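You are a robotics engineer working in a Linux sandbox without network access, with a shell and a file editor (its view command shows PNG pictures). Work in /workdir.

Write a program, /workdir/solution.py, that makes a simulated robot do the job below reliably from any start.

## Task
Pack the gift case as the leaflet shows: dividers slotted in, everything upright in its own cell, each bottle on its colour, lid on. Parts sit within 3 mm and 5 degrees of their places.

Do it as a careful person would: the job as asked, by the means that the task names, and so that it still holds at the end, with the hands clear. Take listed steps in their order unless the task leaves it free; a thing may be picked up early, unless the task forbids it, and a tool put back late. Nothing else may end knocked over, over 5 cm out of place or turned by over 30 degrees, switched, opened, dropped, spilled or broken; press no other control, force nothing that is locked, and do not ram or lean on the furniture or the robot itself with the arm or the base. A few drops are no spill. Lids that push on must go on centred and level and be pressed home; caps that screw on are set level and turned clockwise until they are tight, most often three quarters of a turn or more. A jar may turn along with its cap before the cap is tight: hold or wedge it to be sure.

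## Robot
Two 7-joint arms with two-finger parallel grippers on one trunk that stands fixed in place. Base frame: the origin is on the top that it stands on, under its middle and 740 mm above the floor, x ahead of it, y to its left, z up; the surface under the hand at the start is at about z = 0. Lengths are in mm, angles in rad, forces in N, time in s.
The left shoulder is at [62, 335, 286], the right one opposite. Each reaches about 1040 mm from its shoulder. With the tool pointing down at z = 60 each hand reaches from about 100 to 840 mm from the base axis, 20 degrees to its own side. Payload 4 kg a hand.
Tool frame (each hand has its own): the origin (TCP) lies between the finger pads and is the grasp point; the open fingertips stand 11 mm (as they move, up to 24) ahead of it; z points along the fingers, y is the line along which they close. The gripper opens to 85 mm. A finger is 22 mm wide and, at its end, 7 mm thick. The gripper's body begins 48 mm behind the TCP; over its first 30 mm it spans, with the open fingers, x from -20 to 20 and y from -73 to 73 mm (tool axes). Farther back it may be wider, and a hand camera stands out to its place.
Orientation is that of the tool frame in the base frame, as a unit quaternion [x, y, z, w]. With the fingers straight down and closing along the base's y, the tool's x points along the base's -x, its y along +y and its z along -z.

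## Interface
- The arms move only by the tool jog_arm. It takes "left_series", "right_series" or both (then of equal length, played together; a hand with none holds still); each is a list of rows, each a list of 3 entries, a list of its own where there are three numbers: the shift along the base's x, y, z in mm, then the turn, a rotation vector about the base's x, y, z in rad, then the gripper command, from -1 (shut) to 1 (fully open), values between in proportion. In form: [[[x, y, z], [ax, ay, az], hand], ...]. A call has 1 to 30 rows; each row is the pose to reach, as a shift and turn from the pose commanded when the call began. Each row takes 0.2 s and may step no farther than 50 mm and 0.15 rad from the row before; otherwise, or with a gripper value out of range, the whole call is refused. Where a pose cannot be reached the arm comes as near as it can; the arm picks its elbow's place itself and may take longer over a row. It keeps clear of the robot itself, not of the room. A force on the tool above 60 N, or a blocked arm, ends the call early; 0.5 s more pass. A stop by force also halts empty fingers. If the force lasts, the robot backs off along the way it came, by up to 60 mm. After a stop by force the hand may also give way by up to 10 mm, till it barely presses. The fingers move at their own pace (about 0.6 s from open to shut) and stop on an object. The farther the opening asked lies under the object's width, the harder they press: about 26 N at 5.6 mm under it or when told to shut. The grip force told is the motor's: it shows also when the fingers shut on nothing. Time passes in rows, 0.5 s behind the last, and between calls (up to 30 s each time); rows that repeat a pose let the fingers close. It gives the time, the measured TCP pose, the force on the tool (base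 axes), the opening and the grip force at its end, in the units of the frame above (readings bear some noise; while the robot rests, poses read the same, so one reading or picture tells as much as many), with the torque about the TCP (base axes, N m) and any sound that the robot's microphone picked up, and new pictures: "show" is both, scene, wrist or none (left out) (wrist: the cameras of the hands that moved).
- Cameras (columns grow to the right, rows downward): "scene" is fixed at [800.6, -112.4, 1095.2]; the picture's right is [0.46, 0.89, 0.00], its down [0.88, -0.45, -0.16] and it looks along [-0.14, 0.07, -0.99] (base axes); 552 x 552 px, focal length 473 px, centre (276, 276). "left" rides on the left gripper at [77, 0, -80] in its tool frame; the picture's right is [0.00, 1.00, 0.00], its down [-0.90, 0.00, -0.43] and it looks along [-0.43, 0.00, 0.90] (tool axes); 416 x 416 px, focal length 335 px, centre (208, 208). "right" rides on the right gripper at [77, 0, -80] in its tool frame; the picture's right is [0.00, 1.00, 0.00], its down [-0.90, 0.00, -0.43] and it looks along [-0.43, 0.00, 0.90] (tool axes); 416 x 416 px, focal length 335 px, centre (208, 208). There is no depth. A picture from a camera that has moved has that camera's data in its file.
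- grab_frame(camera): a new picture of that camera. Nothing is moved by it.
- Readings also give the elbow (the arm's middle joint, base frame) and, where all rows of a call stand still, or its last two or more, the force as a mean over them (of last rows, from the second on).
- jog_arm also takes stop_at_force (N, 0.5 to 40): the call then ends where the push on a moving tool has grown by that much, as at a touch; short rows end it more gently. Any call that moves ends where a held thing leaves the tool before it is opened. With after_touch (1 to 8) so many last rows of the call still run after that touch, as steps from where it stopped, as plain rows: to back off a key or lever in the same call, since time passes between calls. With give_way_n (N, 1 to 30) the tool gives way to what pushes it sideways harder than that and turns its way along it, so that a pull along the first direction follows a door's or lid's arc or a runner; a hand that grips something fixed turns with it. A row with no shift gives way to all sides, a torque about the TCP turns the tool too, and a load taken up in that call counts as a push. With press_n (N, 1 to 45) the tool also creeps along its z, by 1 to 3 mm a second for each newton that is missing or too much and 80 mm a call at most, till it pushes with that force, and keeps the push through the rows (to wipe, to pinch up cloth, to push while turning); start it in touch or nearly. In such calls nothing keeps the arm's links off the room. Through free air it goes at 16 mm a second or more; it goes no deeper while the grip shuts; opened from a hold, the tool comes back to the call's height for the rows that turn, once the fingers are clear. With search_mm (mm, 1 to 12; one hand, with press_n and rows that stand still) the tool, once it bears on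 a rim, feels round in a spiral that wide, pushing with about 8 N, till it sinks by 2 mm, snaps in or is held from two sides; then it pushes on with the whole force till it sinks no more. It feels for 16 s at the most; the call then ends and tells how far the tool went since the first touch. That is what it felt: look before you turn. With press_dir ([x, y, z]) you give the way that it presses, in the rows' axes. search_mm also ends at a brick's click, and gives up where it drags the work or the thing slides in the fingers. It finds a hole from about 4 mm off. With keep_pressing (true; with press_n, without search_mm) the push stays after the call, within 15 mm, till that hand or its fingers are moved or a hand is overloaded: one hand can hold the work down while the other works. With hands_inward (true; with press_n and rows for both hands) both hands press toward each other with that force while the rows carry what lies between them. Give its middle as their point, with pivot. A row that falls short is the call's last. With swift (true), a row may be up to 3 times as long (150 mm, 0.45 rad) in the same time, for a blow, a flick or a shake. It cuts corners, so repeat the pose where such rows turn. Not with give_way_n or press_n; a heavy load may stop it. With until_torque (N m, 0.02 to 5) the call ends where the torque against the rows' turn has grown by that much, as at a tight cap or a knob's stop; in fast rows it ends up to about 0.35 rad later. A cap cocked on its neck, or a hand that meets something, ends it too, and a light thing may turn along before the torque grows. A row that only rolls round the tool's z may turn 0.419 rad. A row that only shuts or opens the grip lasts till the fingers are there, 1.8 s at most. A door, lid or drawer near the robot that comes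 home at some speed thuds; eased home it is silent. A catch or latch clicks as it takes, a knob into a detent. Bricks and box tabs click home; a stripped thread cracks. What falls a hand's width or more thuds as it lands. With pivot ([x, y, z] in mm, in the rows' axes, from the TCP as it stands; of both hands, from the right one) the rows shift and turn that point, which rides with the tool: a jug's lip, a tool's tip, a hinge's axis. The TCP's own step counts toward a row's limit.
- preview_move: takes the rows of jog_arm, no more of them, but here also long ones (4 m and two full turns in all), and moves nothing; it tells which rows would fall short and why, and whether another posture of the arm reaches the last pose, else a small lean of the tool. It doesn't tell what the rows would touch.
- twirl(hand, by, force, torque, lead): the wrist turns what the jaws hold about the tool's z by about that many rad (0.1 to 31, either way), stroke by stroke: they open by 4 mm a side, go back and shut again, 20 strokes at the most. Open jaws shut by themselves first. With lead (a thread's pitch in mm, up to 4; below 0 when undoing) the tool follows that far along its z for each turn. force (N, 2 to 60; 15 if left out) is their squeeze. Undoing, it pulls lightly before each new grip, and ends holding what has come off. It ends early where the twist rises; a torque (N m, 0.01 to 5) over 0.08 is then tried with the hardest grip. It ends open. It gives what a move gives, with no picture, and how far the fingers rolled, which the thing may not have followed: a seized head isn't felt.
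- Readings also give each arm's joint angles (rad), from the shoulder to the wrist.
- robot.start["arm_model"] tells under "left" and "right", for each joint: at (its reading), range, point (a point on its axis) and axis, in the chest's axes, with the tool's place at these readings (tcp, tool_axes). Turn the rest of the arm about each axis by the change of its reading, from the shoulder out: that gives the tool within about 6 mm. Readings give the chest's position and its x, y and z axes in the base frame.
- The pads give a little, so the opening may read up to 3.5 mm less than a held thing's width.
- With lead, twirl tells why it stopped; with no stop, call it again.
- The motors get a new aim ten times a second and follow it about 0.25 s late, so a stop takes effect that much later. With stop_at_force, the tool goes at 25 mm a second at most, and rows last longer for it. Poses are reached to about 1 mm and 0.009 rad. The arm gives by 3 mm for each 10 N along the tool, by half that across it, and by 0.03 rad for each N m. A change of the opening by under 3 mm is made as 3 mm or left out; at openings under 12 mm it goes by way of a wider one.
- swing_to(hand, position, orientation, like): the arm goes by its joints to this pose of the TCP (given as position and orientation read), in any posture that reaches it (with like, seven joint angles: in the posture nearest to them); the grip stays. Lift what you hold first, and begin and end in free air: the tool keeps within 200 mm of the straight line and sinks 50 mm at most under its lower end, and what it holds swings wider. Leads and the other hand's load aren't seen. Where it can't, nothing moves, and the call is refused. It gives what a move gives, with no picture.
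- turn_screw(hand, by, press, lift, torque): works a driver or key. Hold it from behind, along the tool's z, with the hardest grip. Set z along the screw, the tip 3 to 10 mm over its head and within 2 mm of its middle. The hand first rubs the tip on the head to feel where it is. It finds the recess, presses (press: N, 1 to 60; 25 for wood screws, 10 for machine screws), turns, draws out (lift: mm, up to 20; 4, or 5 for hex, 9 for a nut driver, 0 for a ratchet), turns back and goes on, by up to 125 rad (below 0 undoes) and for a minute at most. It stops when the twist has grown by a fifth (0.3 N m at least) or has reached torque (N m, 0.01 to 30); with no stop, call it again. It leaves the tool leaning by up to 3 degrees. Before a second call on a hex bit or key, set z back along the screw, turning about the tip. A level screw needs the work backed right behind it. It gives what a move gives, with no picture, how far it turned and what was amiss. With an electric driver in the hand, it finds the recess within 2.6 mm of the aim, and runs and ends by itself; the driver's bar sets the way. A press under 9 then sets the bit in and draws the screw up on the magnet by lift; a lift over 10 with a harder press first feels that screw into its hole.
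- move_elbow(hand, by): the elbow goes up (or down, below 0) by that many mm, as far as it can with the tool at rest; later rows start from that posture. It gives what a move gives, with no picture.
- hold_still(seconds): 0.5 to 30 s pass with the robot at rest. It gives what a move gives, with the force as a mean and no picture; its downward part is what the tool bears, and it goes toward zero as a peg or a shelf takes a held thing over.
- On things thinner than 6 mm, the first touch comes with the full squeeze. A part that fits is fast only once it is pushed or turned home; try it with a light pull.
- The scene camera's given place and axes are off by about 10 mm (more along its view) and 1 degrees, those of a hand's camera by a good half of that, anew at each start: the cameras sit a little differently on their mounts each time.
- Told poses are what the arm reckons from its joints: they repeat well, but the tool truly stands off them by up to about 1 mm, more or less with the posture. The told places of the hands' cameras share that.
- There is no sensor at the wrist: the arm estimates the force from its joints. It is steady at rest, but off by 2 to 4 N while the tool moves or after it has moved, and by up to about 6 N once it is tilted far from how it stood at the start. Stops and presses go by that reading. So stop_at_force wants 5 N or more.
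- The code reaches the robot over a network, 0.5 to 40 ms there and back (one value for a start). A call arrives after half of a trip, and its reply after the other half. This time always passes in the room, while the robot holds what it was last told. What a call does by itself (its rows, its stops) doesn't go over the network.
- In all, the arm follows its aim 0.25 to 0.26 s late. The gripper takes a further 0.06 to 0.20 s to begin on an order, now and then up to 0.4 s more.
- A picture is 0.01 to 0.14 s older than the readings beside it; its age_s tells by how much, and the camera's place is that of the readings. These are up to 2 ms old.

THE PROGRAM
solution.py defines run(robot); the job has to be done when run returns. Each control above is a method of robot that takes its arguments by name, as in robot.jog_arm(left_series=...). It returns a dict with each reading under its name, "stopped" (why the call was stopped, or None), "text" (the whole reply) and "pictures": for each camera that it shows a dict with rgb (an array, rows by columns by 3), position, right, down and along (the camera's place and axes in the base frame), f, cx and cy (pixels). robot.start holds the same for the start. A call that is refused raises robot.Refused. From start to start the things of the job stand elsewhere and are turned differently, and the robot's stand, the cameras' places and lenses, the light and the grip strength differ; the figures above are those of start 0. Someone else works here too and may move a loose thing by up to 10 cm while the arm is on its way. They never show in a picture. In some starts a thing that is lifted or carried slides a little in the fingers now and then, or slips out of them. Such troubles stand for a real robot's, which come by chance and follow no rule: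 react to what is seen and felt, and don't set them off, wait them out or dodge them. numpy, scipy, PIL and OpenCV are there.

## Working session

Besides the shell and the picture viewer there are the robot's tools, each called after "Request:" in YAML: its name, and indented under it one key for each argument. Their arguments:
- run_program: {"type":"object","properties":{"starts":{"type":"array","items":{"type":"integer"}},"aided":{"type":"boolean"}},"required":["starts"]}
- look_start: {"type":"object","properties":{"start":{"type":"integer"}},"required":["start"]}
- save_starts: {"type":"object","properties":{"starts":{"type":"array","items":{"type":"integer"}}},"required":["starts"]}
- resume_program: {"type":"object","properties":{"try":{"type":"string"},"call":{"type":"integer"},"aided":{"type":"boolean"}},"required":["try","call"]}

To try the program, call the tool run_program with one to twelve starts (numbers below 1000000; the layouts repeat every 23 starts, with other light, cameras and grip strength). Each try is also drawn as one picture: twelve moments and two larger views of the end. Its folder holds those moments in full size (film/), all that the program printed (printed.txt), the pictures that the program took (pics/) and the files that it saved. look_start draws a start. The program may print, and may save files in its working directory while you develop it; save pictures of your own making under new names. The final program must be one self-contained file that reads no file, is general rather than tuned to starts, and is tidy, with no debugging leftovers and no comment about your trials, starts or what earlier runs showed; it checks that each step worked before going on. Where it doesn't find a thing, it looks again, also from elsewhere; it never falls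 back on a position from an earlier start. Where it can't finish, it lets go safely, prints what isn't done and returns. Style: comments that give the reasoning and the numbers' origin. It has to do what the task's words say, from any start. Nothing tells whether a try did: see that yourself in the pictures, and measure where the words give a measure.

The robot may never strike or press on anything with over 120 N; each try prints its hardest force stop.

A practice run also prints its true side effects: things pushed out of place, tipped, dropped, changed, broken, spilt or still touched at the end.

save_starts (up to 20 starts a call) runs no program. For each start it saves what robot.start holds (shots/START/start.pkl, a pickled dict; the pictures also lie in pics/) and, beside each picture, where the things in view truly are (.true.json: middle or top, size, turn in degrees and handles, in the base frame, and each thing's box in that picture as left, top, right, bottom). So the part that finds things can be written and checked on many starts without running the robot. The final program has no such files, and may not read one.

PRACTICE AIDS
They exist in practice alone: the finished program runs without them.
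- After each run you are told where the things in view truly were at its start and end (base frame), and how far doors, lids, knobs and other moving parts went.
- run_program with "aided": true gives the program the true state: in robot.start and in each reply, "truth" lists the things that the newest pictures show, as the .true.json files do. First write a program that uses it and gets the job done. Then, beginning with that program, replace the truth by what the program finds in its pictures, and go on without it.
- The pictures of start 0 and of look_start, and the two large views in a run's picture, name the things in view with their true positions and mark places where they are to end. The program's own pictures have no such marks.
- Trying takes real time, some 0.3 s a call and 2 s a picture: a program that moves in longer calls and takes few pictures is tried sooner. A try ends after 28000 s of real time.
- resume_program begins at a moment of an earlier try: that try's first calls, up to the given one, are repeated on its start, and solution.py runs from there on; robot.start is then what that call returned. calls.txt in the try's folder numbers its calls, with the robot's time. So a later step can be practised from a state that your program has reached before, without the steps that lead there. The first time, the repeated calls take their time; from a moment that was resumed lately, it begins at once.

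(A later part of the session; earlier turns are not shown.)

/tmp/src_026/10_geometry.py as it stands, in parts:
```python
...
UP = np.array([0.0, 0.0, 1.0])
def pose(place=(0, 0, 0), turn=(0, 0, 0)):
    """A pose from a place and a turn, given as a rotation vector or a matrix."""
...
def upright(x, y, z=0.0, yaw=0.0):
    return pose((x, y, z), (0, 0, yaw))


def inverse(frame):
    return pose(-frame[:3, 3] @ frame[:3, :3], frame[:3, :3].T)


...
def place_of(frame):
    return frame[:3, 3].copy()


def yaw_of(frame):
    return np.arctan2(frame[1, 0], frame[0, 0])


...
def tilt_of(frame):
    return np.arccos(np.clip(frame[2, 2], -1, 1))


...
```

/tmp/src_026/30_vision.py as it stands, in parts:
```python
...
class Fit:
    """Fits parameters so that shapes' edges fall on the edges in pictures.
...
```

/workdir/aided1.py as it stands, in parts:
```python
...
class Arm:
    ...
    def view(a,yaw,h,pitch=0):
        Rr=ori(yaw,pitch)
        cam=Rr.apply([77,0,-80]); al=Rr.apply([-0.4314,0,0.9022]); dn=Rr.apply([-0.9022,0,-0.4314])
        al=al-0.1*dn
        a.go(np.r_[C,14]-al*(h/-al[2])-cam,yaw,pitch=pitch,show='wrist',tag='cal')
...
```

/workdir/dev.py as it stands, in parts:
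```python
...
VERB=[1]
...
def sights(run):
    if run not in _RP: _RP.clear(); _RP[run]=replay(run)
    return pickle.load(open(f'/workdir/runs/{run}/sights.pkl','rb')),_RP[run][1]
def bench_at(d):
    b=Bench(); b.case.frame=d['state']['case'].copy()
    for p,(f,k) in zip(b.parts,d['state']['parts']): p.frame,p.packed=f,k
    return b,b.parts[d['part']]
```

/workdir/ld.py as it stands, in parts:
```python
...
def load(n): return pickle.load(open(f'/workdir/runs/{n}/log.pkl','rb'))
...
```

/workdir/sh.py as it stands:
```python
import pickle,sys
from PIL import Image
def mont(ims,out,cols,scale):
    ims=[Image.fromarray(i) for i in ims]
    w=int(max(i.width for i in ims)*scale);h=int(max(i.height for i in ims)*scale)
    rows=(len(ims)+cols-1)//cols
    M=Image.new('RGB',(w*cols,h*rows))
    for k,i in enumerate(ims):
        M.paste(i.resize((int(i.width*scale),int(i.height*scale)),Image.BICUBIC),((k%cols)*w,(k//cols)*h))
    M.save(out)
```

```bash
cd /workdir; grep -n "^calibrate\|^spot" runs/029_start132/log.txt | cut -c1-200; grep  "^sight\|===\|seated\|BLOCKED\|refit case" runs/029_start132/log.txt | cut -c1-170 | head -120
```

```text
47:spot 0.4141277074813843 [520. -80.   8.] 1.56
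59:spot 0.4409393072128296 [526. -86.   8.] 1.56
60:spot 0.4584355652332306 [532. -78.   8.] 1.56
61:spot 0.4475673735141754 [524. -72.   8.] 1.56
62:spot 0.45003730058670044 [518. -80.   8.] 1.56
63:calibrate left [525.04 -78.9    8.42   1.57] [ 3.85  1.11 -3.48] [ 7.63  9.87 -2.33] 0.96 0.9263456090651558 [525.   -79.     7.    -0.91  -0.45]
75:spot 0.4362449645996094 [522. -86.   8.] 1.573141892134004
76:spot 0.44555211067199707 [520. -80.   8.] 1.5431418921340039
77:spot 0.4412778615951538 [526. -78.   8.] 1.5431418921340039
78:spot 0.4253550171852112 [528. -84.   8.] 1.5431418921340039
79:calibrate right [524.19 -81.23   8.94   1.57] [ 2.17  3.33 -0.19] [ 3.26  6.45 -8.71] 0.95 0.8680851063829788 [524.   -82.     4.     1.79   0.89]
=== pack long divider
sight 1 sup [0.97 0.93 1.   0.96] [502  84 512 244] dcase [-0.29  0.21  0.68] -0.9 dpart [-1.48 -0.17  0.36] [ 2. -1.  0.]
sight 1 sup [0.97 0.94 1.   0.98] [408  84 308 235] dcase [ 0.54 -0.14  0.78] 0.5 dpart [-0.24  0.08  0.6 ] [1. 1. 1.]
sight 1 sup [0.98 0.9  1.   0.98] [408  82 288 235] dcase [ 0.09 -0.03  0.55] -0.1 dpart [-0.07  0.09 -3.95] [ 1. -3.  1.]
sight 1 sup [0.98 0.93 1.   1.  ] [389  82 296 224] dcase [0.06 0.36 0.61] -0.1 dpart [ 0.17 -0.    0.88] [1. 0. 1.]
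sight 1 sup [0.96 1.   0.99 0.93] [491 228 344 263] dcase [-0.33  0.06  0.63] -0.5 dpart [0.57 0.52 0.67] [ 1.  0. -0.]
   seated [0.5  0.22 0.04] tilt 1
=== pack short divider 1
sight 1 sup [0.95 0.84 0.98 0.94] [469  94 429 137] dcase [-0.07 -0.64  0.45] 0.7 dpart [-0.36 -0.24  0.15] [ 2. -2. -0.]
sight 1 sup [0.96 0.83 0.97 0.87] [379  94 373 128] dcase [-0.15  0.25  0.64] -1.4 dpart [-0.35 -0.29  0.66] [ 2. -7. -1.]
sight 1 sup [0.93 0.84 0.97 0.85] [254  91 353 116] dcase [-0.01 -0.08  0.42] 0.5 dpart [ 0.17 -0.09  1.05] [ 2.  0. -1.]
sight 1 sup [0.97 1.   0.99 0.94] [456 107 381 101] dcase [0.26 0.04 0.46] 0.7 dpart [ 0.27 -0.19  0.08] [-1.  1.  1.]
   seated [ 0.08  0.27 -0.38] tilt 1
=== pack short divider 2
sight 1 sup [0.96 0.88 0.98 1.  ] [582  95 456 136] dcase [-0.19 -0.48  0.52] 1.5 dpart [-0.13 -0.24  0.06] [ 1.  2. -0.]
sight 1 sup [0.97 0.84 0.98 0.94] [492  95 366 126] dcase [0.07 0.04 0.58] 0.3 dpart [ 0.1  -0.24  0.37] [1. 0. 0.]
sight 2 sup [0.9  0.77 0.99 0.94] [370  92 389 115] dcase [0.03 0.15 0.44] -1.2 dpart [-0.14 -0.18  0.64] [1. 1. 0.]
sight 1 sup [0.98 1.   0.99 0.82] [569 115 443 105] dcase [ 0.23 -0.16  0.66] 0.8 dpart [0.28 0.12 4.01] [-0.  3. -1.]
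   seated [ 0.09 -0.27  3.34] tilt 3
sight 1 sup [0.98 0.97 1.   0.81] [569  70 443 105] dcase [-0.15  0.17  0.43] 0.1 dpart [0.22 0.54 3.85] [-1.  1.  0.]
   seated [-0.07 -0.47  3.42] tilt 2
sight 1 sup [0.99 1.   0.99 0.84] [553  66 443 105] dcase [0.27 0.07 0.53] -0.0 dpart [0.29 0.26 3.82] [-1.  4. -0.]
   seated [ 0.26 -0.14  3.3 ] tilt 4
refit case 1 [524.55 -81.2    8.  ] [ 0.21 -0.02  0.93  0.    0.    0.  ] 0.76 [76  0] 4985
   seated [-0.14  0.11  0.  ] tilt 0
=== pack short divider 3
sight 1 sup [0.98 0.79 0.99 0.94] [608  98 467 136] dcase [-0.16 -0.29  0.79] 0.3 dpart [-0.44 -0.15  0.54] [1. 3. 0.]
sight 1 sup [0.99 0.81 0.99 0.89] [482  99 397 126] dcase [0.11 0.12 0.59] -0.4 dpart [-0.29 -0.15  0.46] [ 3. -1.  1.]
sight 1 sup [0.93 0.78 0.98 0.86] [324  94 409 114] dcase [ 0.13 -0.15  0.23] -0.3 dpart [ 0.1 -0.1  0.2] [ 1. -4. -0.]
sight 1 sup [0.99 1.   0.99 0.87] [573 109 503 100] dcase [-0.32  0.03  0.83] 0.9 dpart [-0.67  0.08  0.63] [-3.  0.  0.]
   seated [ 0.35  0.09 -0.2 ] tilt 3
=== pack short divider 4
sight 1 sup [0.97 0.75 0.99 0.93] [492  95 492 135] dcase [0.28 0.28 0.62] -0.6 dpart [-0.26 -0.18  0.45] [1. 4. 0.]
sight 1 sup [0.96 0.83 0.99 0.92] [383  95 435 124] dcase [ 0.3  -0.33  0.1 ] 1.2 dpart [ 0.29 -0.01  0.49] [ 2. -2.  1.]
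sight 2 sup [0.89 0.83 0.98 0.88] [263  92 425 112] dcase [-0.07  0.1   0.21] 0.1 dpart [-0.05 -0.22 -0.1 ] [0. 1. 0.]
sight 1 sup [0.96 1.   0.98 0.95] [480 111 521  99] dcase [-0.11  0.16  0.34] -1.9 dpart [-0.46  0.43  0.06] [-2. -1. -1.]
   seated [ 0.43 -0.18 -0.29] tilt 2
=== pack measure
sight 11 sup [0.59 0.78] [766 113] dcase [ 0.73 -0.91  0.54] 2.3 dpart [-0.77  0.28  1.33] [ -5. -11.  -0.]
sight 11 sup [0.6  0.75] [677 113] dcase [-0.22  0.01  0.38] -0.9 dpart [-0.23 -0.03  1.04] [-4. -1. -0.]
sight 11 sup [0.56 0.7 ] [634 107] dcase [-0.06  0.05  0.52] -0.1 dpart [0.05 0.12 0.53] [-3. -1. -0.]
refit case 1 [524.31 -81.23   8.  ] [ 0.95  0.91  1.55 -0.    0.   -0.  ] 0.92 [30  0] 3372
sight 11 sup [0.49 0.78] [759 113] dcase [ 1.26  1.1  -0.71] 3.8 dpart [0.44 0.22 0.79] [-5. -1. -0.]
refit case 1 [524.31 -81.29   8.  ] [-0.06 -0.01  1.38 -0.    0.   -0.  ] 0.92 [30  0] 3368
sight 11 sup [0.6  0.77] [771 113] dcase [ 1.24 -0.94  0.54] 2.3 dpart [0.49 0.29 0.8 ] [-4. -1. -0.]
sight 11 sup [0.59 0.78] [675 113] dcase [-0.36  0.11  0.48] -0.1 dpart [0.34 0.1  0.59] [-3. -2. -0.]
sight 11 sup [0.56 0.75] [624 109] dcase [0.3  0.09 0.49] -0.6 dpart [-0.03  0.04  0.45] [-2.  0.  0.]
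refit case 1 [524.49 -81.32   8.  ] [ 0.81  0.71  1.32 -0.    0.   -0.  ] 0.96 [109   0] 2942
refit case 1 [524.54 -81.36   8.  ] [-0.05 -0.05  1.27  0.    0.    0.  ] 0.8 [77  0] 5949
=== pack measure
sight 11 sup [0.58 0.79] [764 113] dcase [ 0.94 -0.89  0.55] 2.1 dpart [-0.33  0.37  1.17] [  3. -10.   0.]
sight 11 sup [0.6  0.78] [675 113] dcase [-0.05  0.16  0.53] -0.2 dpart [-0.35  0.04  0.9 ] [ 3. -0.  0.]
sight 11 sup [0.53 0.79] [641  97] dcase [-0.02 -0.15  0.38] -0.5 dpart [-0.79  0.15  1.08] [ 1. 28. -0.]
refit case 1 [524.4  -81.23   8.  ] [ 0.87  1.03  1.26 -0.    0.   -0.  ] 0.92 [79  0] 3284
sight 11 sup [0.98 0.77] [759 111] dcase [1.04 2.19 0.34] 3.2 dpart [0.23 0.27 1.05] [ 1. -3.  0.]
sight 11 sup [0.99 0.77] [674 111] dcase [-0.02  0.08  0.28] -0.1 dpart [0.   0.07 0.73] [ 0.  0. -0.]
sight 11 sup [0.97 0.74] [625 105] dcase [-0.01 -0.03  0.45] -0.3 dpart [-0.04  0.    0.46] [ 0. -2.  0.]
   seated [ 0.18 -0.49  0.  ] tilt 0
=== pack recipe tube
sight 1 sup [0.96 0.98] [721 113] dcase [ 0.06 -0.03  0.66] 0.5 dpart [-0.54 -0.09  1.44] [  1. -11.   0.]
sight 1 sup [0.96 0.94] [665 113] dcase [-0.02  0.16  0.57] -0.8 dpart [-0.29  0.14  1.23] [ 0. -0.  0.]
sight 1 sup [0.94 0.9 ] [608 112] dcase [-0.14  0.08  0.61] 0.2 dpart [-0.65 -0.08  1.45] [ 1. 12. -0.]
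   seated [-0.8  -0.47  0.  ] tilt 0
=== pack green bottle
sight 1 sup [0.95 0.96] [514 130] dcase [0.23 0.18 0.63] 1.1 dpart [-0.96 -0.11  1.8 ] [-4. -6. -0.]
sight 1 sup [0.91 0.9 ] [469 133] dcase [-0.04 -0.05  0.52] -1.1 dpart [-0.45  0.05  1.08] [-4.  0.  0.]
sight 1 sup [0.91 0.91] [467 133] dcase [0.03 0.   0.76] 0.4 dpart [ 0.1  -0.03  1.43] [-4. -1. -0.]
sight 1 sup [0.91 0.93] [436 121] dcase [ 0.03 -0.03  0.82] 0.1 dpart [0.15 0.09 0.64] [-4.  7.  0.]
   seated [0.61 0.97 0.  ] tilt 0
=== pack yellow bottle
sight 1 sup [0.96 0.89] [588 133] dcase [0.08 0.08 0.41] 0.3 dpart [-0.25 -0.19  1.43] [ 1.  2. -0.]
sight 1 sup [0.96 0.88] [555 133] dcase [-0.02 -0.23  0.31] 0.2 dpart [-0.24  0.14  0.59] [ 2. -0.  0.]
sight 1 sup [0.95 0.96] [543 121] dcase [-0.02  0.2   0.46] -0.8 dpart [0.04 0.1  0.3 ] [ 3.  1. -0.]
   seated [0.54 0.05 0.  ] tilt 0
=== pack orange bottle
sight 11 sup [0.64 0.9 ] [514 115] dcase [-1.19  0.68  0.11] -5.1 dpart [-1.09  0.03  1.14] [ 2. -2.  0.]
sight 11 sup [0.68 0.87] [464 115] dcase [ 0.28  0.05 -0.06] 0.9 dpart [ 0.16  0.01 -0.16] [ 0.  4. -0.]
sight 11 sup [0.62 0.89] [448 106] dcase [ 0.   -0.08 -0.22] 0.3 dpart [ 0.08  0.07 -0.13] [ 0.  2. -0.]
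   seated [-0.67  0.98  0.  ] tilt 0
=== pack red bottle
sight 11 sup [0.6  0.95] [405 115] dcase [-0.42  0.01  0.2 ] 1.2 dpart [-1.63 -0.49  0.53] [ -6. -10.  -0.]
sight 11 sup [0.51 0.92] [371 115] dcase [ 0.18 -0.21  0.47] -1.2 dpart [-0.2  -0.24  0.5 ] [-4.  0.  0.]
refit case 1 [525.09 -78.74   8.  ] [-0.75 -0.81  0.33  0.    0.    0.  ] 0.95 [0 0] 1859
sight 11 sup [0.5  0.97] [407 115] dcase [-0.52  0.57  0.62] -4.3 dpart [0.37 0.03 0.56] [-5.  0.  0.]
refit case 1 [525.23 -78.58   8.  ] [ 0.15 -0.14  0.72 -0.    0.   -0.  ] 0.95 [0 0] 1861
sight 11 sup [0.53 0.97] [408 115] dcase [-0.84  0.74  0.44] -3.0 dpart [0.47 0.07 0.35] [-4. -2. -0.]
refit case 1 [525.25 -78.5    8.  ] [ 0.09 -0.03  0.49  0.    0.   -0.  ] 0.97 [0 0] 1965
refit case 1 [525.04 -78.51   8.  ] [-0.02  0.21  0.61 -0.    0.    0.  ] 0.76 [72  0] 4872
=== pack red bottle
sight 11 sup [0.51 0.98] [406 115] dcase [-0.67  0.48  0.47] -2.3 dpart [-0.93 -0.65  1.21] [-4. -8. -0.]
refit case 1 [525.28 -78.72   8.  ] [-0.2  -0.24  0.37 -0.    0.    0.  ] 0.94 [0 0] 1938
sight 11 sup [0.5  0.97] [401 116] dcase [-0.84  0.79  0.44] -3.5 dpart [-0.58 -0.16  0.45] [-3. -7. -0.]
refit case 1 [525.22 -78.7    8.  ] [ 0.01  0.07  0.44 -0.    0.    0.  ] 0.95 [0 0] 1851
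sight 11 sup [0.49 0.98] [405 115] dcase [-0.88  0.73  0.44] -3.5 dpart [-0.74 -0.16  1.2 ] [-3. -9. -0.]
refit case 1 [525.19 -78.57   8.  ] [0.13 0.02 0.5  0.   0.   0.  ] 0.94 [0 0] 1854
refit case 1 [524.9  -78.33   8.  ] [ 0.24  0.3   0.96 -0.    0.   -0.  ] 0.8 [105   0] 4506
=== pack red bottle
sight 11 sup [0.53 0.97] [405 116] dcase [-0.53  0.36  0.45] -1.7 dpart [-0.88 -0.41  0.48] [ 3. -5.  0.]
refit case 1 [525.32 -78.52   8.  ] [-0.18 -0.42  0.55  0.    0.    0.  ] 0.95 [0 0] 1917
sight 11 sup [0.5  0.96] [405 134] dcase [-1.28  0.41  0.48] -2.8 dpart [-0.44 -0.15  0.67] [ 1. -8.  0.]
refit case 1 [525.19 -78.7    8.  ] [-0.19  0.13  0.55  0.    0.    0.  ] 0.96 [0 0] 1911
sight 11 sup [0.49 0.96] [406 116] dcase [-0.7   0.77  0.56] -4.1 dpart [-0.43 -0.3   0.49] [ 2. -7.  0.]
refit case 1 [525.22 -78.55   8.  ] [ 0.16 -0.02  0.85  0.    0.    0.  ] 0.95 [0 0] 1855
refit case 1 [524.74 -78.27   8.  ] [ 0.28  0.48  1.17 -0.    0.   -0.  ] 0.77 [105   0] 4390
=== pack red bottle
sight 11 sup [0.51 0.97] [409 115] dcase [0.12 0.41 0.52] -1.0 dpart [-1.71 -0.14  0.46] [ 5. -7.  0.]
refit case 1 [525.25 -78.54   8.  ] [-0.27 -0.52  0.5   0.    0.    0.  ] 0.96 [0 0] 1995
sight 11 sup [0.52 0.97] [409 115] dcase [-0.76  0.59  0.54] -2.9 dpart [-0.63  0.37  0.87] [ 4. -8.  0.]
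refit case 1 [525.3  -78.51   8.  ] [ 0.03 -0.05  0.66 -0.    0.    0.  ] 0.96 [0 0] 1913
sight 11 sup [0.5  0.99] [406 115] dcase [-0.72  0.57  0.55] -3.7 dpart [-0.78  0.08  1.29] [ 4. -7.  0.]
refit case 1 [525.29 -78.66   8.  ] [-0.14  0.02  0.5  -0.    0.    0.  ] 0.98 [0 0] 1911
refit case 1 [525.06 -78.57   8.  ] [ 0.09  0.23  0.27 -0.    0.   -0.  ] 0.71 [30  0] 4837
=== pack red bottle
sight 11 sup [0.53 0.98] [407 115] dcase [-0.65  0.6   0.32] -1.3 dpart [-1.33 -0.37  0.34] [ 0. -4.  0.]
refit case 1 [525.38 -78.58   8.  ] [-0.01 -0.32  0.58 -0.    0.    0.  ] 0.95 [0 0] 2051
sight 11 sup [0.5  0.98] [407 115] dcase [-0.76  0.66  0.61] -4.5 dpart [-0.62  0.33  1.09] [ 1. -4.  0.]
refit case 1 [525.19 -78.64   8.  ] [-0.06  0.2   0.36  0.    0.   -0.  ] 0.94 [0 0] 2039
sight 11 sup [0.51 0.97] [405 115] dcase [-0.81  0.58  0.67] -2.1 dpart [-0.57  0.05  0.89] [ 1. -6.  0.]
refit case 1 [525.27 -78.8    8.  ] [-0.17 -0.08  0.32 -0.    0.    0.  ] 0.97 [0 0] 1913
refit case 1 [525.06 -78.61   8.  ] [ 0.19  0.21  0.1  -0.    0.   -0.  ] 0.7 [30  0] 4909
```

```bash
cd /workdir && grep -l "sights.pkl" *.py; awk '/=== pack short divider 2/{f=1} /=== pack short divider 3/{f=0} f' runs/029_start132/log.txt | grep -v settle | cut -c1-190 | sed -n 14,62p
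```

```text
cap.py
dev.py
t19.py
  #144 jog r 321.9 18 [523.9, -104.1, 188.3] F [0.0, -2.6, 0.7] w 2.8  
  #145 jog l 326.8 22 [561.3, 116.7, 272.8] F [0.4, 0.0, -0.2] w 85.2  
  #146 jog l 329.8 12 [603.9, -2.9, 246.2] F [0.1, 1.9, 1.8] w 85.2  
  #147 jog r 330.5 1 [523.9, -104.0, 188.3] F [0.0, -2.6, 0.6] w 2.8 {'show': 'wrist'} 
  #148 jog l 331.2 1 [604.0, -2.7, 246.7] F [-0.3, 2.0, 1.8] w 85.2 {'show': 'wrist'} 
sight 1 sup [0.96 0.88 0.98 1.  ] [582  95 456 136] dcase [-0.19 -0.48  0.52] 1.5 dpart [-0.13 -0.24  0.06] [ 1.  2. -0.]
   foot [  0.    -0.25 109.53] tilt 6 held [ 0.21 -0.2  64.76]
  #149 jog r 334.6 12 [524.1, -103.4, 140.7] F [-0.1, -0.8, 2.3] w 2.8 {'stop_at_force': 6} 
  #150 jog r 335.7 3 [524.0, -104.2, 141.0] F [0.0, -1.2, 1.4] w 2.8  
  #151 jog r 336.4 1 [524.1, -104.2, 140.9] F [0.1, -1.2, 1.4] w 2.8 {'show': 'wrist'} 
  #152 jog l 337.2 1 [604.0, -2.7, 246.7] F [-0.6, 1.9, 2.0] w 85.2 {'show': 'wrist'} 
sight 1 sup [0.97 0.84 0.98 0.94] [492  95 366 126] dcase [0.07 0.04 0.58] 0.3 dpart [ 0.1  -0.24  0.37] [1. 0. 0.]
   foot [-0.11  0.01 62.02] tilt 6 held [ 0.35 -0.21 64.88]
  #153 jog r 343.2 25 [524.4, -103.7, 117.4] F [-1.2, -0.8, 1.0] w 2.8 {'stop_at_force': 6} 
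  #154 jog r 343.9 1 [524.4, -103.7, 117.4] F [-1.2, -0.9, 1.0] w 2.8 {'show': 'wrist'} 
  #155 jog l 344.7 1 [604.0, -2.7, 246.7] F [-0.3, 2.0, 2.0] w 85.2 {'show': 'wrist'} 
sight 2 sup [0.9  0.77 0.99 0.94] [370  92 389 115] dcase [0.03 0.15 0.44] -1.2 dpart [-0.14 -0.18  0.64] [1. 1. 0.]
   foot [-0.2  -0.42 38.72] tilt 5 held [ 0.55 -0.14 64.68]
  #156 jog r 348.2 11 [524.1, -104.3, 95.2] F [-0.9, 0.4, 2.4] w 2.8 {'stop_at_force': 10} 
   down [ 0.1   0.18 16.52]
  #157 jog r 349.5 3 [524.0, -104.3, 95.1] F [-1.0, 0.3, 2.5] w 13.9  
  #158 jog r 351.2 6 [523.9, -103.8, 175.9] F [-0.5, -0.8, 0.3] w 13.9  
  #159 jog r 351.9 1 [523.9, -104.0, 175.3] F [-0.6, -0.8, 0.2] w 13.9 {'show': 'wrist'} 
  #160 jog l 352.7 1 [604.0, -2.7, 246.7] F [-0.6, 1.9, 1.9] w 85.2 {'show': 'wrist'} 
sight 1 sup [0.98 1.   0.99 0.82] [569 115 443 105] dcase [ 0.23 -0.16  0.66] 0.8 dpart [0.28 0.12 4.01] [-0.  3. -1.]
   seated [ 0.09 -0.27  3.34] tilt 3
  #161 jog r 354.4 3 [523.8, -104.0, 175.3] F [-0.6, -0.8, 0.3] w 0.0  
  #162 jog r 358.8 19 [524.2, -104.0, 102.0] F [-0.4, 0.6, 2.4] w 0.0 {'stop_at_force': 6} 
  #163 jog r 363.0 17 [524.7, -103.6, 93.4] F [0.8, -1.1, 5.4] w 0.0 {'stop_at_force': 15} stopped in row 17 (right hand): the force on the tool changed by as much as was asked; the
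  #164 jog r 364.7 6 [523.4, -104.9, 174.4] F [-0.3, -1.5, -0.1] w 0.0  
  #165 jog r 365.4 1 [523.5, -104.9, 174.5] F [-0.2, -1.3, -0.1] w 0.0 {'show': 'wrist'} 
  #166 jog l 366.1 1 [604.0, -2.7, 246.7] F [-0.2, 2.3, 1.9] w 85.2 {'show': 'wrist'} 
sight 1 sup [0.98 0.97 1.   0.81] [569  70 443 105] dcase [-0.15  0.17  0.43] 0.1 dpart [0.22 0.54 3.85] [-1.  1.  0.]
   seated [-0.07 -0.47  3.42] tilt 2
  #167 jog r 367.7 3 [523.5, -105.0, 174.5] F [-0.2, -1.4, 0.0] w 0.0  
  #168 jog r 372.0 19 [524.6, -103.9, 102.1] F [-1.7, -1.1, 3.9] w 0.0 {'stop_at_force': 6} 
  #169 jog r 375.9 17 [524.7, -103.5, 93.2] F [-4.5, -3.0, 15.6] w 0.0 {'stop_at_force': 15} 
  #170 jog r 377.7 6 [523.3, -104.8, 168.4] F [-0.3, -2.0, -0.6] w 0.0  
  #171 jog r 378.4 1 [523.3, -104.8, 167.9] F [-0.2, -1.9, -0.5] w 0.0 {'show': 'wrist'} 
  #172 jog l 379.1 1 [603.9, -2.9, 246.8] F [-0.1, 2.1, 2.2] w 85.2 {'show': 'wrist'} 
sight 1 sup [0.99 1.   0.99 0.84] [553  66 443 105] dcase [0.27 0.07 0.53] -0.0 dpart [0.29 0.26 3.82] [-1.  4. -0.]
   seated [ 0.26 -0.14  3.3 ] tilt 4
  #173 jog r 380.7 3 [523.3, -104.8, 167.9] F [-0.3, -1.9, -0.6] w 0.0  
  #174 jog r 383.8 17 [524.6, -104.6, 125.7] F [0.1, 0.9, 2.6] w 0.0 {'stop_at_force': 6} stopped in row 13 (right hand): the force on the tool changed by as much as was asked; the
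  #175 jog r 390.3 30 [524.2, -103.2, 92.8] F [-3.4, -1.6, 15.0] w 0.0 {'stop_at_force': 15} 
  #176 jog r 392.0 6 [523.3, -104.4, 168.7] F [-0.9, -0.4, 1.5] w 0.0  
  #177 jog l 393.3 4 [613.4, 10.0, 271.9] F [0.3, 1.0, -0.8] w 85.2  
  #178 jog r 394.6 4 [522.8, -104.3, 198.8] F [-0.4, -0.2, 0.9] w 0.0  
  #179 jog r 395.6 2 [523.1, -105.3, 230.6] F [-0.1, -0.9, 0.5] w 0.0  
```

```bash
cd /workdir && cat cap.py; cat t19.py | head -30; cat ld.py
```

```text
"""replay a run's own solution on its recorded replies and store the arguments/results of sight()"""
import sys,pickle,numpy as np,inspect
run=sys.argv[1]
src=open(f'/workdir/runs/{run}/solution.py').read().split('# ---------------- development wrapper')[0]
G={'LOG':lambda *a:None}; exec(src,G)
R=pickle.load(open(f'/workdir/runs/{run}/rec.pkl','rb'))
class Fake:
    class Refused(Exception): pass
    def __init__(s): s.start=R[0][2]; s.n=0
    def __getattr__(s,name):
        def g(**kw):
            s.n+=1; assert R[s.n][0]==name,(s.n,name)
            o=dict(R[s.n][2]); o['n']=s.n; return o
        return g
vi=G['View'].__init__
def init(s,hand,reply): vi(s,hand,reply); s.n=reply['n']
G['View'].__init__=init
out=[]; B=G['Bench']; sight=B.sight
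def state(b): return dict(case=b.case.frame.copy(),parts=[(None if p.frame is None else p.frame.copy(),p.packed) for p in b.parts])
def s2(b,part,frame,views,*a,**k):
    d=dict(run=run,caller=inspect.stack()[1].function,part=b.parts.index(part),name=part.name,frame=frame.copy(),views=[v.n for v in views],state=state(b),res=None,tool=views[0].tool)
    out.append(d); r=sight(b,part,frame,views,*a,**k); d['res']=r; d['case']=b.case.frame.copy(); return r
B.sight=s2
try: G['run'](Fake())
except Exception as e: print(run,'ended',repr(e))
pickle.dump(out,open(f'/workdir/runs/{run}/sights.pkl','wb')); print(run,len(out))
from dev import *
np.set_printoptions(precision=1,suppress=True,linewidth=200)
for f in sorted(glob.glob('runs/01[34]*/sights.pkl')):
    S=pickle.load(open(f,'rb')); print(f)
    by={}
    for d in S:
        if d['caller']!='measure' or d['res'] is None: continue
        h=inverse(d['tool'])@d['res']
        n=h[:3,1]*np.sign(h[1,1]); z=-h[:3,2]
        top=carry(h,(0,0,leaflet()[d['part']].height-8)) if 0 else h[:3,3]+h[:3,2]*({'lid':88,'measure':78,'recipe tube':82}.get(d['name'],48 if 'divider' in d['name'] else 86))
        by.setdefault(d['name'],[]).append([top[0],top[1],top[2],z[1]*1e3,z[0]*1e3,n[0]*1e3])
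    for k,v in by.items():
        v=np.array(v); print(f'  {k:16}',len(v),'grip pt',v[:,:3].mean(0),'roll,pivot,yaw',v[:,3:].mean(0),' sd',v.std(0))
import pickle,numpy as np
def load(n): return pickle.load(open(f'/workdir/runs/{n}/log.pkl','rb'))
def rec(n): return pickle.load(open(f'/workdir/runs/{n}/rec.pkl','rb'))
def pics(R): return [(i,s,o) for i,(n,k,o) in enumerate(R) if o and n!='start' for s in o.get('pictures',{}) if s!='scene']
```

```bash
cd /workdir && time (ls -d runs/028_* runs/029_* | sed 's#runs/##' | OMP_NUM_THREADS=1 OPENBLAS_NUM_THREADS=1 xargs -P2 -n1 python cap.py)
```

```text
The case is packed and closed.
028_start105 55
Starting over with the lid: the lid is not where it was last seen.
The case is packed and closed.
028_start104 56
Starting over with the lid: the lid is not where it was last seen.
The case is packed and closed.
028_start106 55
The case is packed and closed.
028_start107 65
Starting over with the short divider 3: it slipped out of the fingers.
Starting over with the yellow bottle: it slipped out of the fingers.
The case is packed and closed.
028_start108 54
Starting over with the green bottle: it slipped out of the fingers.
The case is packed and closed.
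029_start110 54
Starting over with the short divider 1: the left arm cannot reach [618. -56. 249.].
Starting over with the short divider 1: the left arm cannot reach [617. -56. 249.].
Starting over with the short divider 1: the left arm cannot reach [617. -56. 249.].
Starting over with the short divider 1: the left arm cannot reach [617. -56. 249.].
Starting over with the short divider 1: the left arm cannot reach [617. -56. 249.].
Starting over with the short divider 1: it slipped out of the fingers.
Starting over with the short divider 1: the left arm cannot reach [617. -56. 249.].
Stopped: the short divider 1 could not be packed.
Not done: short divider 1, short divider 2, short divider 3, short divider 4, measure, recipe tube, green bottle, yellow bottle, orange bottle, red bottle, blue bottle, purple bottle, brown bottle, cream bottle, lid.
028_start109 6
The case is packed and closed.
029_start114 57
Starting over with the short divider 2: it slipped out of the fingers.
Starting over with the cream bottle: it slipped out of the fingers.
The case is packed and closed.
029_start115 56
Still running in the background as job /tmp/bash_jobs.1000/b52aa1641878 (pid 8367).
```

```bash
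cd /workdir && for i in $(seq 56); do [ -f /tmp/bash_jobs.1000/b52aa1641878/rc ] && break; sleep 10; done; ls runs/02[89]*/sights.pkl | wc -l; grep -h "^calibrate" runs/02[89]*/log.txt | awk '{print $2,$3,$4,$5,$6,$7}' | paste - -
```

```text
14
left [523.78 19.57 8.43 1.57] [-1.71	right [524.74 19.6 8.35 1.57] [5.51
left [525.22 20.01 8.52 1.57] [	right [524.1 20.26 8.61 1.57] [-2.28
left [525.27 -30.72 7.85 1.57] [-1.51	right [525.58 -29.49 8.29 1.57] [
left [524.33 18.59 8.5 1.57] [-0.21	right [524.72 19.5 8.21 1.57] [-6.62
left [524.61 19.65 8.27 1.57] [	right [524.6 20.02 8.35 1.57] [-1.19
left [525.15 -80.35 8.5 1.57] [-11.39	right [525.2 -80.35 8.21 1.58] [
left [474.98 119.65 8.42 1.57] [-2.25	right [475.25 119.57 8.11 1.57] [4.2
left [475.52 -31.33 7.88 1.57] [	right [474.52 -30.56 8.32 1.57] [-3.5
left [525.39 -30.36 8.6 1.57] [-0.83	right [524.89 -30.88 8.2 1.57] [
left [524.4 -80.38 8.39 1.57] [-2.15	right [523.94 -81.05 8.91 1.57] [-2.03
left [474.87 -30.33 8.16 1.57] [-3.64	right [474.52 -30.38 8.08 1.57] [
left [525.05 -81.11 8.31 1.57] [	right [525.06 -80.25 7.8 1.57] [-0.89
left [474.87 70.06 8.07 1.57] [	right [475.21 69.59 8.41 1.57] [5.51
left [525.04 -78.9 8.42 1.57] [	right [524.19 -81.23 8.94 1.57] [
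```

```bash
cd /workdir && cat > t45.py <<'E'
from dev import *
VERB.clear()
run=sys.argv[1]
S,Vw=sights(run); out=[]
WIDE,NARROW=(7,5,3,2,1.5,1.5),(2.5,2,1.5,1.5)
for k,d in enumerate(S[:70]):
    b,part=bench_at(d); views=[Vw[i] for i in d['views']]; frame=d['frame']
    case, grip = b.case.shape, pose((part.height - part.depth / 2) * UP)
    def stage(x):
        cameras = [views[0].camera] + [view.camera @ pose(x[10:13], x[13:]) for view in views[1:]]
        placed = frame @ grip @ pose(x[4:7], x[7:10]) @ inverse(grip)
        return [(view, camera, shape, where) for view, camera in zip(views, cameras) for shape, where in ((case, upright(*x[:4])), (part.shape, placed))]
    doubt = [3, 3, 0.5, 0.02, 1.2, 0.5, 4, 0.003, part.swing, 0.002] + ([0.7] * 3 + [0.004] * 3) * len(views[1:])
    solids = b.solids(b.case, part) + views[0].fingers * len(views[1:])
    def go(start,reaches):
        f=Fit(stage,start,doubt,reaches,solids); return dict(x=f.x,hits=f.hits,n=f.in_sight,foot=place_of(inverse(upright(*f.x[:4])@part.seat)@stage(f.x)[1][3]),tilt=tilt_of(stage(f.x)[1][3]))
    s0=np.zeros(len(doubt)); s0[:4]=*place_of(b.case.frame),yaw_of(b.case.frame)
    r=dict(k=k,name=part.name,caller=d['caller'],s0=s0,rec=None if d['res'] is None else place_of(inverse(d['case']@part.seat)@d['res']))
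    r['case']={(0,0):go(s0,WIDE)}
    sup=lambda f:f['hits'][0::2].sum()/max(f['n'][0::2].sum(),1)
    if sup(r['case'][0,0])<0.88:
        for sh in ((3,0),(-3,0),(0,3),(0,-3)):
            s=s0.copy(); s[:2]+=sh; r['case'][sh]=go(s,WIDE)
    best=max(r['case'].values(),key=sup)['x']; s1=s0.copy(); s1[[0,1,3]]=best[[0,1,3]]
    r['part']={('w',0):max(r['case'].values(),key=sup),('n',0):go(np.r_[s1[:10],best[10:]],NARROW)}
    if not isinstance(part,Item):
        for sl in (-4,4):
            s=np.r_[s1[:10],best[10:]]; s[6]=sl; r['part']['n',sl]=go(s,NARROW)
    out.append(r)
pickle.dump(out,open(f'runs/{run}/land.pkl','wb'))
E
time (for r in 029_start132 028_start107 028_start105 028_start104 029_start121 029_start124 029_start125 028_start106; do echo $r; done | OMP_NUM_THREADS=1 OPENBLAS_NUM_THREADS=1 timeout 570 xargs -P2 -n1 python t45.py); ls runs/*/land.pkl
```

```text
runs/028_start104/land.pkl
runs/028_start105/land.pkl
runs/028_start106/land.pkl
runs/028_start107/land.pkl
runs/029_start121/land.pkl
runs/029_start124/land.pkl
runs/029_start125/land.pkl
runs/029_start132/land.pkl
real	4m21.314s
user	8m24.973s
sys	0m1.387s
```

```bash
cd /workdir && cat > t46.py <<'E'
import pickle,glob,numpy as np
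np.set_printoptions(precision=2,suppress=True,linewidth=220)
sup=lambda f,o:f['hits'][o::2].sum()/max(f['n'][o::2].sum(),1)
per=lambda f:f['hits']/np.maximum(f['n'],1)
N=0
for p in sorted(glob.glob('runs/*/land.pkl')):
    L=pickle.load(open(p,'rb')); print('##',p,len(L)); N+=len(L)
    for r in L:
        c0=r['case'][0,0]; sh,cb=max(r['case'].items(),key=lambda t:sup(t[1],0))
        if np.linalg.norm(cb['x'][:2]-c0['x'][:2])>0.8: print(' CASE',r['k'],r['name'],round(sup(c0,0),2),'->',round(sup(cb,0),2),sh,cb['x'][:2]-c0['x'][:2])
print(N)
for p in sorted(glob.glob('runs/*/land.pkl')):
    L=pickle.load(open(p,'rb')); print('##',p)
    for r in L:
        w=r['part']['w',0]; key,bst=max(r['part'].items(),key=lambda t:sup(t[1],1)); n=r['part']['n',0]
        if np.linalg.norm(bst['foot']-w['foot'])>1.3 or np.linalg.norm(n['foot']-w['foot'])>1.3 or (r['rec'] is not None and np.linalg.norm(r['rec']-bst['foot'])>1.5):
            print('  ',r['k'],r['name'][:15],r['caller'][:4],'rec',r['rec'],'|',*[f"{k[0]}{k[1]} {sup(f,1):.2f} {f['foot'].round(1)}" for k,f in r['part'].items()])
E
python t46.py | cut -c1-230
```

```text
## runs/028_start104/land.pkl 56
 CASE 48 cream bottle 0.75 -> 0.95 (-3, 0) [-2.35  0.02]
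 CASE 49 cream bottle 0.73 -> 0.88 (-3, 0) [-3.28  0.  ]
 CASE 50 cream bottle 0.72 -> 0.86 (-3, 0) [-3.22 -0.01]
 CASE 51 cream bottle 0.7 -> 0.84 (-3, 0) [-3.35  0.02]
## runs/028_start105/land.pkl 55
## runs/028_start106/land.pkl 55
## runs/028_start107/land.pkl 65
## runs/029_start121/land.pkl 58
 CASE 53 cream bottle 0.67 -> 0.68 (0, 3) [0.11 3.49]
 CASE 55 lid 0.8 -> 0.87 (-3, 0) [-2.01  0.5 ]
 CASE 57 lid 0.83 -> 0.91 (-3, 0) [-3.89 -0.18]
## runs/029_start124/land.pkl 55
## runs/029_start125/land.pkl 54
## runs/029_start132/land.pkl 70
 CASE 23 measure 0.59 -> 0.97 (0, 3) [0.01 3.22]
 CASE 24 measure 0.6 -> 0.99 (0, 3) [0.03 3.22]
 CASE 25 measure 0.56 -> 0.92 (0, 3) [0.02 3.13]
 CASE 26 measure 0.49 -> 0.97 (3, 0) [-0.12  1.22]
 CASE 27 measure 0.6 -> 0.97 (0, 3) [0.01 3.24]
 CASE 28 measure 0.59 -> 0.98 (0, 3) [0.02 3.2 ]
 CASE 29 measure 0.57 -> 0.97 (0, 3) [0.01 3.15]
 CASE 30 measure 0.58 -> 0.96 (0, 3) [-0.02  3.23]
 CASE 31 measure 0.6 -> 0.98 (0, 3) [0.02 3.19]
 CASE 32 measure 0.53 -> 0.89 (0, 3) [0.01 3.19]
 CASE 46 orange bottle 0.64 -> 0.96 (0, -3) [ 0.08 -3.24]
 CASE 47 orange bottle 0.67 -> 0.94 (0, -3) [ 0.09 -3.19]
 CASE 48 orange bottle 0.62 -> 0.86 (0, -3) [ 0.1  -3.28]
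 CASE 49 red bottle 0.51 -> 0.87 (0, -3) [ 0.05 -3.12]
 CASE 50 red bottle 0.51 -> 0.86 (0, -3) [ 0.02 -3.06]
 CASE 51 red bottle 0.51 -> 0.86 (0, -3) [-0.12 -3.03]
 CASE 52 red bottle 0.52 -> 0.87 (0, -3) [ 0.07 -3.07]
 CASE 53 red bottle 0.52 -> 0.88 (0, -3) [ 0.   -3.07]
 CASE 54 red bottle 0.5 -> 0.87 (0, -3) [ 0.02 -3.05]
 CASE 55 red bottle 0.49 -> 0.87 (0, -3) [-0.02 -3.06]
 CASE 56 red bottle 0.54 -> 0.89 (0, -3) [-0.01 -3.07]
 CASE 57 red bottle 0.48 -> 0.87 (0, -3) [ 0.06 -3.1 ]
 CASE 58 red bottle 0.49 -> 0.88 (0, -3) [-0.02 -3.04]
 CASE 59 red bottle 0.51 -> 0.88 (0, -3) [-0.02 -3.07]
 CASE 60 red bottle 0.52 -> 0.88 (0, -3) [ 0.03 -3.05]
 CASE 61 red bottle 0.5 -> 0.87 (0, -3) [-0.03 -3.07]
 CASE 62 red bottle 0.52 -> 0.88 (0, -3) [ 0.05 -3.05]
 CASE 63 red bottle 0.5 -> 0.88 (0, -3) [-0.03 -3.09]
 CASE 64 red bottle 0.52 -> 0.88 (0, -3) [ 0.06 -3.06]
 CASE 65 red bottle 0.52 -> 0.88 (0, -3) [ 0.1  -3.08]
 CASE 66 red bottle 0.52 -> 0.88 (0, -3) [ 0.03 -3.08]
 CASE 67 red bottle 0.51 -> 0.87 (0, -3) [ 0.1  -3.12]
 CASE 68 red bottle 0.51 -> 0.85 (0, -3) [-0.02 -3.07]
 CASE 69 red bottle 0.53 -> 0.88 (0, -3) [ 0.04 -3.06]
468
## runs/028_start104/land.pkl
   0 long divider meas rec [  4.51  -0.1  104.3 ] | w0 0.76 [  2.8  -0.1 104.2] n0 0.42 [ -0.3   0.1 109.9] n-4 0.37 [  0.5  -0.  106. ] n4 0.26 [ -0.8   0.2 114.7]
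   8 short divider 2 meas rec [ -1.45  -0.03 104.  ] | w0 0.91 [ -1.4  -0.  104. ] n0 0.79 [ -1.   -0.  106.1] n-4 0.79 [ -1.   0. 106.] n4 0.57 [ -1.1   0.1 113.7]
   16 short divider 4 meas rec [  0.06   0.88 106.97] | w0 0.87 [  0.1   0.9 107. ] n0 0.74 [  0.4   0.9 108.9] n-4 0.88 [  0.1   0.9 106.9] n4 0.55 [  0.5   0.8 115.2]
   22 measure meas rec [-0.74  0.12 60.6 ] | w0 0.91 [-0.8  0.1 60.7] n0 0.50 [-1.3  0.5 62.8]
   43 purple bottle meas rec [ 0.01  0.59 61.84] | w0 0.90 [ 0.   0.6 61.8] n0 0.83 [ 1.  -1.1 60.7]
   45 brown bottle meas rec [ -0.05   1.32 110.69] | w0 0.89 [ -0.    1.3 110.7] n0 0.38 [ -1.3  -0.  110.9]
   47 brown bottle meas rec [ 1.62  1.18 38.38] | w0 0.92 [ 1.6  1.2 38.4] n0 0.79 [ 0.5  0.6 37.8]
   48 cream bottle meas rec [  0.97   0.5  111.31] | w0 0.94 [  1.   -1.8 111.1] n0 0.86 [  1.4  -2.5 111.7]
   49 cream bottle meas rec [ 0.25  0.87 62.54] | w0 0.91 [ 0.2 -2.4 62.4] n0 0.89 [ 0.3 -2.5 62.4]
   50 cream bottle meas rec [ 0.76 -0.39 62.82] | w0 0.86 [ 0.8 -3.5 62.7] n0 0.85 [ 0.8 -3.6 62.8]
   51 cream bottle meas rec [ 0.49 -0.09 37.8 ] | w0 0.94 [ 0.4 -3.1 37.7] n0 0.94 [ 0.4 -3.  37.6]
## runs/028_start105/land.pkl
   25 recipe tube meas rec [-1.    0.13 37.8 ] | w0 0.78 [-1.4 -0.4 38.2] n0 0.79 [-0.6  0.7 37.4]
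   35 orange bottle meas rec [ 0.12 -1.12 39.27] | w0 0.93 [ 0.1 -1.1 39.3] n0 0.85 [-1.2 -0.3 38.7]
## runs/028_start106/land.pkl
   0 long divider meas rec [  5.12  -0.55 109.82] | w0 0.58 [ -1.7  -0.6 109.9] n0 0.59 [ -1.6  -0.6 109.9] n-4 0.38 [ -1.3  -0.7 108.1] n4 0.27 [ -1.3  -0.5 115.4]
   1 long divider meas rec [ 4.26 -0.11 50.36] | w0 0.93 [ 4.3 -0.1 50.4] n0 0.66 [ 0.5 -0.1 50.4] n-4 0.43 [ 0.4 -0.3 47.3] n4 0.42 [ 0.4 -0.1 53.3]
   16 short divider 3 make rec [-0.64  0.11 -0.27] | w0 0.85 [-0.6  0.1 -0.3] n0 0.85 [-0.7  0.1 -0.3] n-4 0.93 [-1.1 -0.  -3.6] n4 0.75 [-0.6 -0.   3.4]
## runs/028_start107/land.pkl
   25 measure meas rec [ 1.8  -1.5  38.25] | w0 0.73 [ 0.4 -0.1 38. ] n0 0.74 [-0.   0.4 38.1]
   26 measure meas rec [-0.16  0.6  65.21] | w0 0.62 [ 1.9 -1.4 65.2] n0 0.63 [ 2.1 -1.7 65. ]
   37 yellow bottle meas rec [-1.72 -1.23 37.78] | w0 0.86 [-0.4 -0.2 37.7] n0 0.86 [-0.4 -0.2 37.6]
   42 red bottle meas rec [-1.23 -0.84 56.52] | w0 0.71 [-0.7 -1.4 59. ] n0 0.63 [-0.5 -1.5 60.4]
   54 cream bottle meas rec [  1.18  -0.34 111.66] | w0 0.78 [  1.2  -0.3 111.6] n0 0.61 [  0.3  -0.  110.5]
   55 cream bottle meas rec [-0.2   0.56 64.54] | w0 0.78 [-0.7  0.7 62.4] n0 0.76 [-0.8  0.7 62.2]
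   57 cream bottle meas rec [ 1.38 -1.56 37.3 ] | w0 0.75 [-0.2  0.1 38. ] n0 0.74 [-0.2  0.1 38. ]
## runs/029_start121/land.pkl
   1 long divider meas rec [-0.45  0.35 45.79] | w0 0.92 [-0.4  0.4 45.8] n0 0.68 [-0.3  0.4 49.7] n-4 0.92 [-0.4  0.4 45.7] n4 0.63 [-0.3  0.3 53.2]
   26 recipe tube meas rec [ 0.47  0.17 59.53] | w0 0.74 [-0.2 -0.4 62.7] n0 0.73 [-0.2 -0.4 62.7]
   33 yellow bottle meas rec [ 0.37  0.74 64.19] | w0 0.80 [-0.5 -0.3 62.7] n0 0.79 [-0.5 -0.3 62.7]
   39 red bottle meas rec [ -0.73  -0.87 110.23] | w0 0.95 [ -0.7  -0.9 110.2] n0 0.73 [ -0.3  -1.2 112.9]
   53 cream bottle meas rec [ 0.44 -0.81 37.93] | w0 0.85 [-3.1 -0.5 37.9] n0 0.86 [-3.1 -0.5 37.9]
   55 lid meas rec [ 0.14 -0.   27.85] | w0 0.98 [-0.4 -2.  27.8] n0 0.98 [-0.4 -2.  27.9] n-4 0.74 [-1.5 -1.2 25.5] n4 0.90 [ 0.1 -2.4 29.4]
   57 lid make rec [ 0.03  0.16 -0.59] | w0 0.99 [ 0.2 -3.7 -0.6] n0 0.99 [ 0.2 -3.8 -0.6] n-4 0.91 [ 0.  -3.6 -1.3] n4 0.41 [ 0.9 -5.5  5.5]
## runs/029_start124/land.pkl
   0 long divider meas rec [ -0.65   0.56 106.74] | w0 0.97 [ -0.7   0.6 106.7] n0 0.45 [  0.4   0.6 111.3] n-4 0.83 [  0.6   0.5 107. ] n4 0.34 [  0.5   0.5 115.2]
   33 orange bottle meas rec [  0.35  -0.41 110.81] | w0 0.97 [  0.3  -0.4 110.8] n0 0.71 [  0.8  -0.8 113.3]
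## runs/029_start125/land.pkl
   20 measure meas rec [  0.54  -0.09 111.83] | w0 0.78 [  0.5  -0.1 111.8] n0 0.70 [  1.1  -0.4 109.9]
   23 recipe tube meas rec [  0.25   0.95 107.77] | w0 0.80 [ -0.2   0.5 110.9] n0 0.80 [ -0.2   0.5 110.7]
   44 brown bottle meas rec [  0.22   1.2  110.24] | w0 0.84 [  0.2   1.2 110.2] n0 0.50 [ -1.8   0.2 109.5]
## runs/029_start132/land.pkl
   2 long divider meas rec [ 0.14  0.19 45.49] | w0 0.96 [ 0.1  0.2 45.5] n0 0.71 [-0.   0.3 48.8] n-4 0.96 [ 0.1  0.2 45.4] n4 0.65 [ 0.   0.3 51.3]
   11 short divider 2 meas rec [-0.2  -0.42 38.72] | w0 0.80 [-0.1 -0.3 41.4] n0 0.86 [-0.2 -0.5 38.8] n-4 0.75 [-0.7 -0.6 35.2] n4 0.81 [-0.1 -0.4 41.9]
   12 short divider 2 make rec [ 0.09 -0.27  3.34] | w0 0.91 [ 0.1 -0.3  3.3] n0 1.00 [-0.3 -0.3 -0.1] n-4 0.81 [-0.2 -0.3 -3.9] n4 0.92 [ 0.1 -0.3  3.4]
   13 short divider 2 make rec [-0.07 -0.47  3.42] | w0 0.88 [-0.  -0.5  3.4] n0 0.98 [-0.3 -0.4 -0.2] n-4 0.78 [-0.2 -0.5 -3.9] n4 0.89 [-0.1 -0.5  3.4]
   14 short divider 2 make rec [ 0.26 -0.14  3.3 ] | w0 0.88 [ 0.3 -0.2  3.3] n0 0.98 [-0.  -0.1 -0.3] n-4 0.77 [ 0.1 -0.1 -4.1] n4 0.88 [ 0.2 -0.2  3.3]
   21 short divider 4 meas rec [-0.2  -0.13 37.9 ] | w0 0.75 [-0.2 -0.1 39.7] n0 0.84 [-0.3 -0.1 37.9] n-4 0.72 [-0.4 -0.1 35. ] n4 0.76 [-0.2 -0.1 42.2]
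   23 measure meas rec [  0.69   0.92 111.5 ] | w0 0.78 [ -2.6   0.9 111.5] n0 0.87 [ -2.4   0.8 111. ]
   24 measure meas rec [ 0.15 -0.04 62.56] | w0 0.74 [-3.1 -0.  62.6] n0 0.74 [-3.1 -0.  62.6]
   27 measure meas rec [  0.83   1.07 110.82] | w0 0.77 [ -2.4   1.1 110.8] n0 0.55 [ -2.4   0.9 110.3]
   28 measure meas rec [-0.06 -0.51 61.82] | w0 0.78 [-3.3 -0.5 61.9] n0 0.79 [-3.3 -0.5 61.9]
   30 measure meas rec [  1.26   0.78 111.13] | w0 0.79 [ -2.    0.8 111.1] n0 0.81 [ -1.9   0.7 110.9]
   31 measure meas rec [-0.79 -0.26 62.71] | w0 0.77 [-4.  -0.2 62.8] n0 0.77 [-4.  -0.2 62.8]
   46 orange bottle meas rec [ -1.03  -1.92 111.52] | w0 0.90 [  2.3  -1.8 110.4] n0 0.95 [  2.1  -1.5 110.4]
   47 orange bottle meas rec [-0.05 -0.02 61.82] | w0 0.87 [ 3.1  0.1 60.9] n0 0.87 [ 3.1  0.1 60.9]
   48 orange bottle meas rec [ 0.02 -0.28 37.71] | w0 0.94 [ 3.3 -0.2 37. ] n0 0.94 [ 3.4 -0.2 37. ]
   49 red bottle meas rec [  0.46  -0.79 110.64] | w0 0.97 [  3.7  -0.7 109.6] n0 0.97 [  3.7  -0.7 109.6]
   59 red bottle meas rec None | w0 0.97 [  2.3  -1.  110.6] n0 0.75 [  2.7  -1.5 112.6]
```

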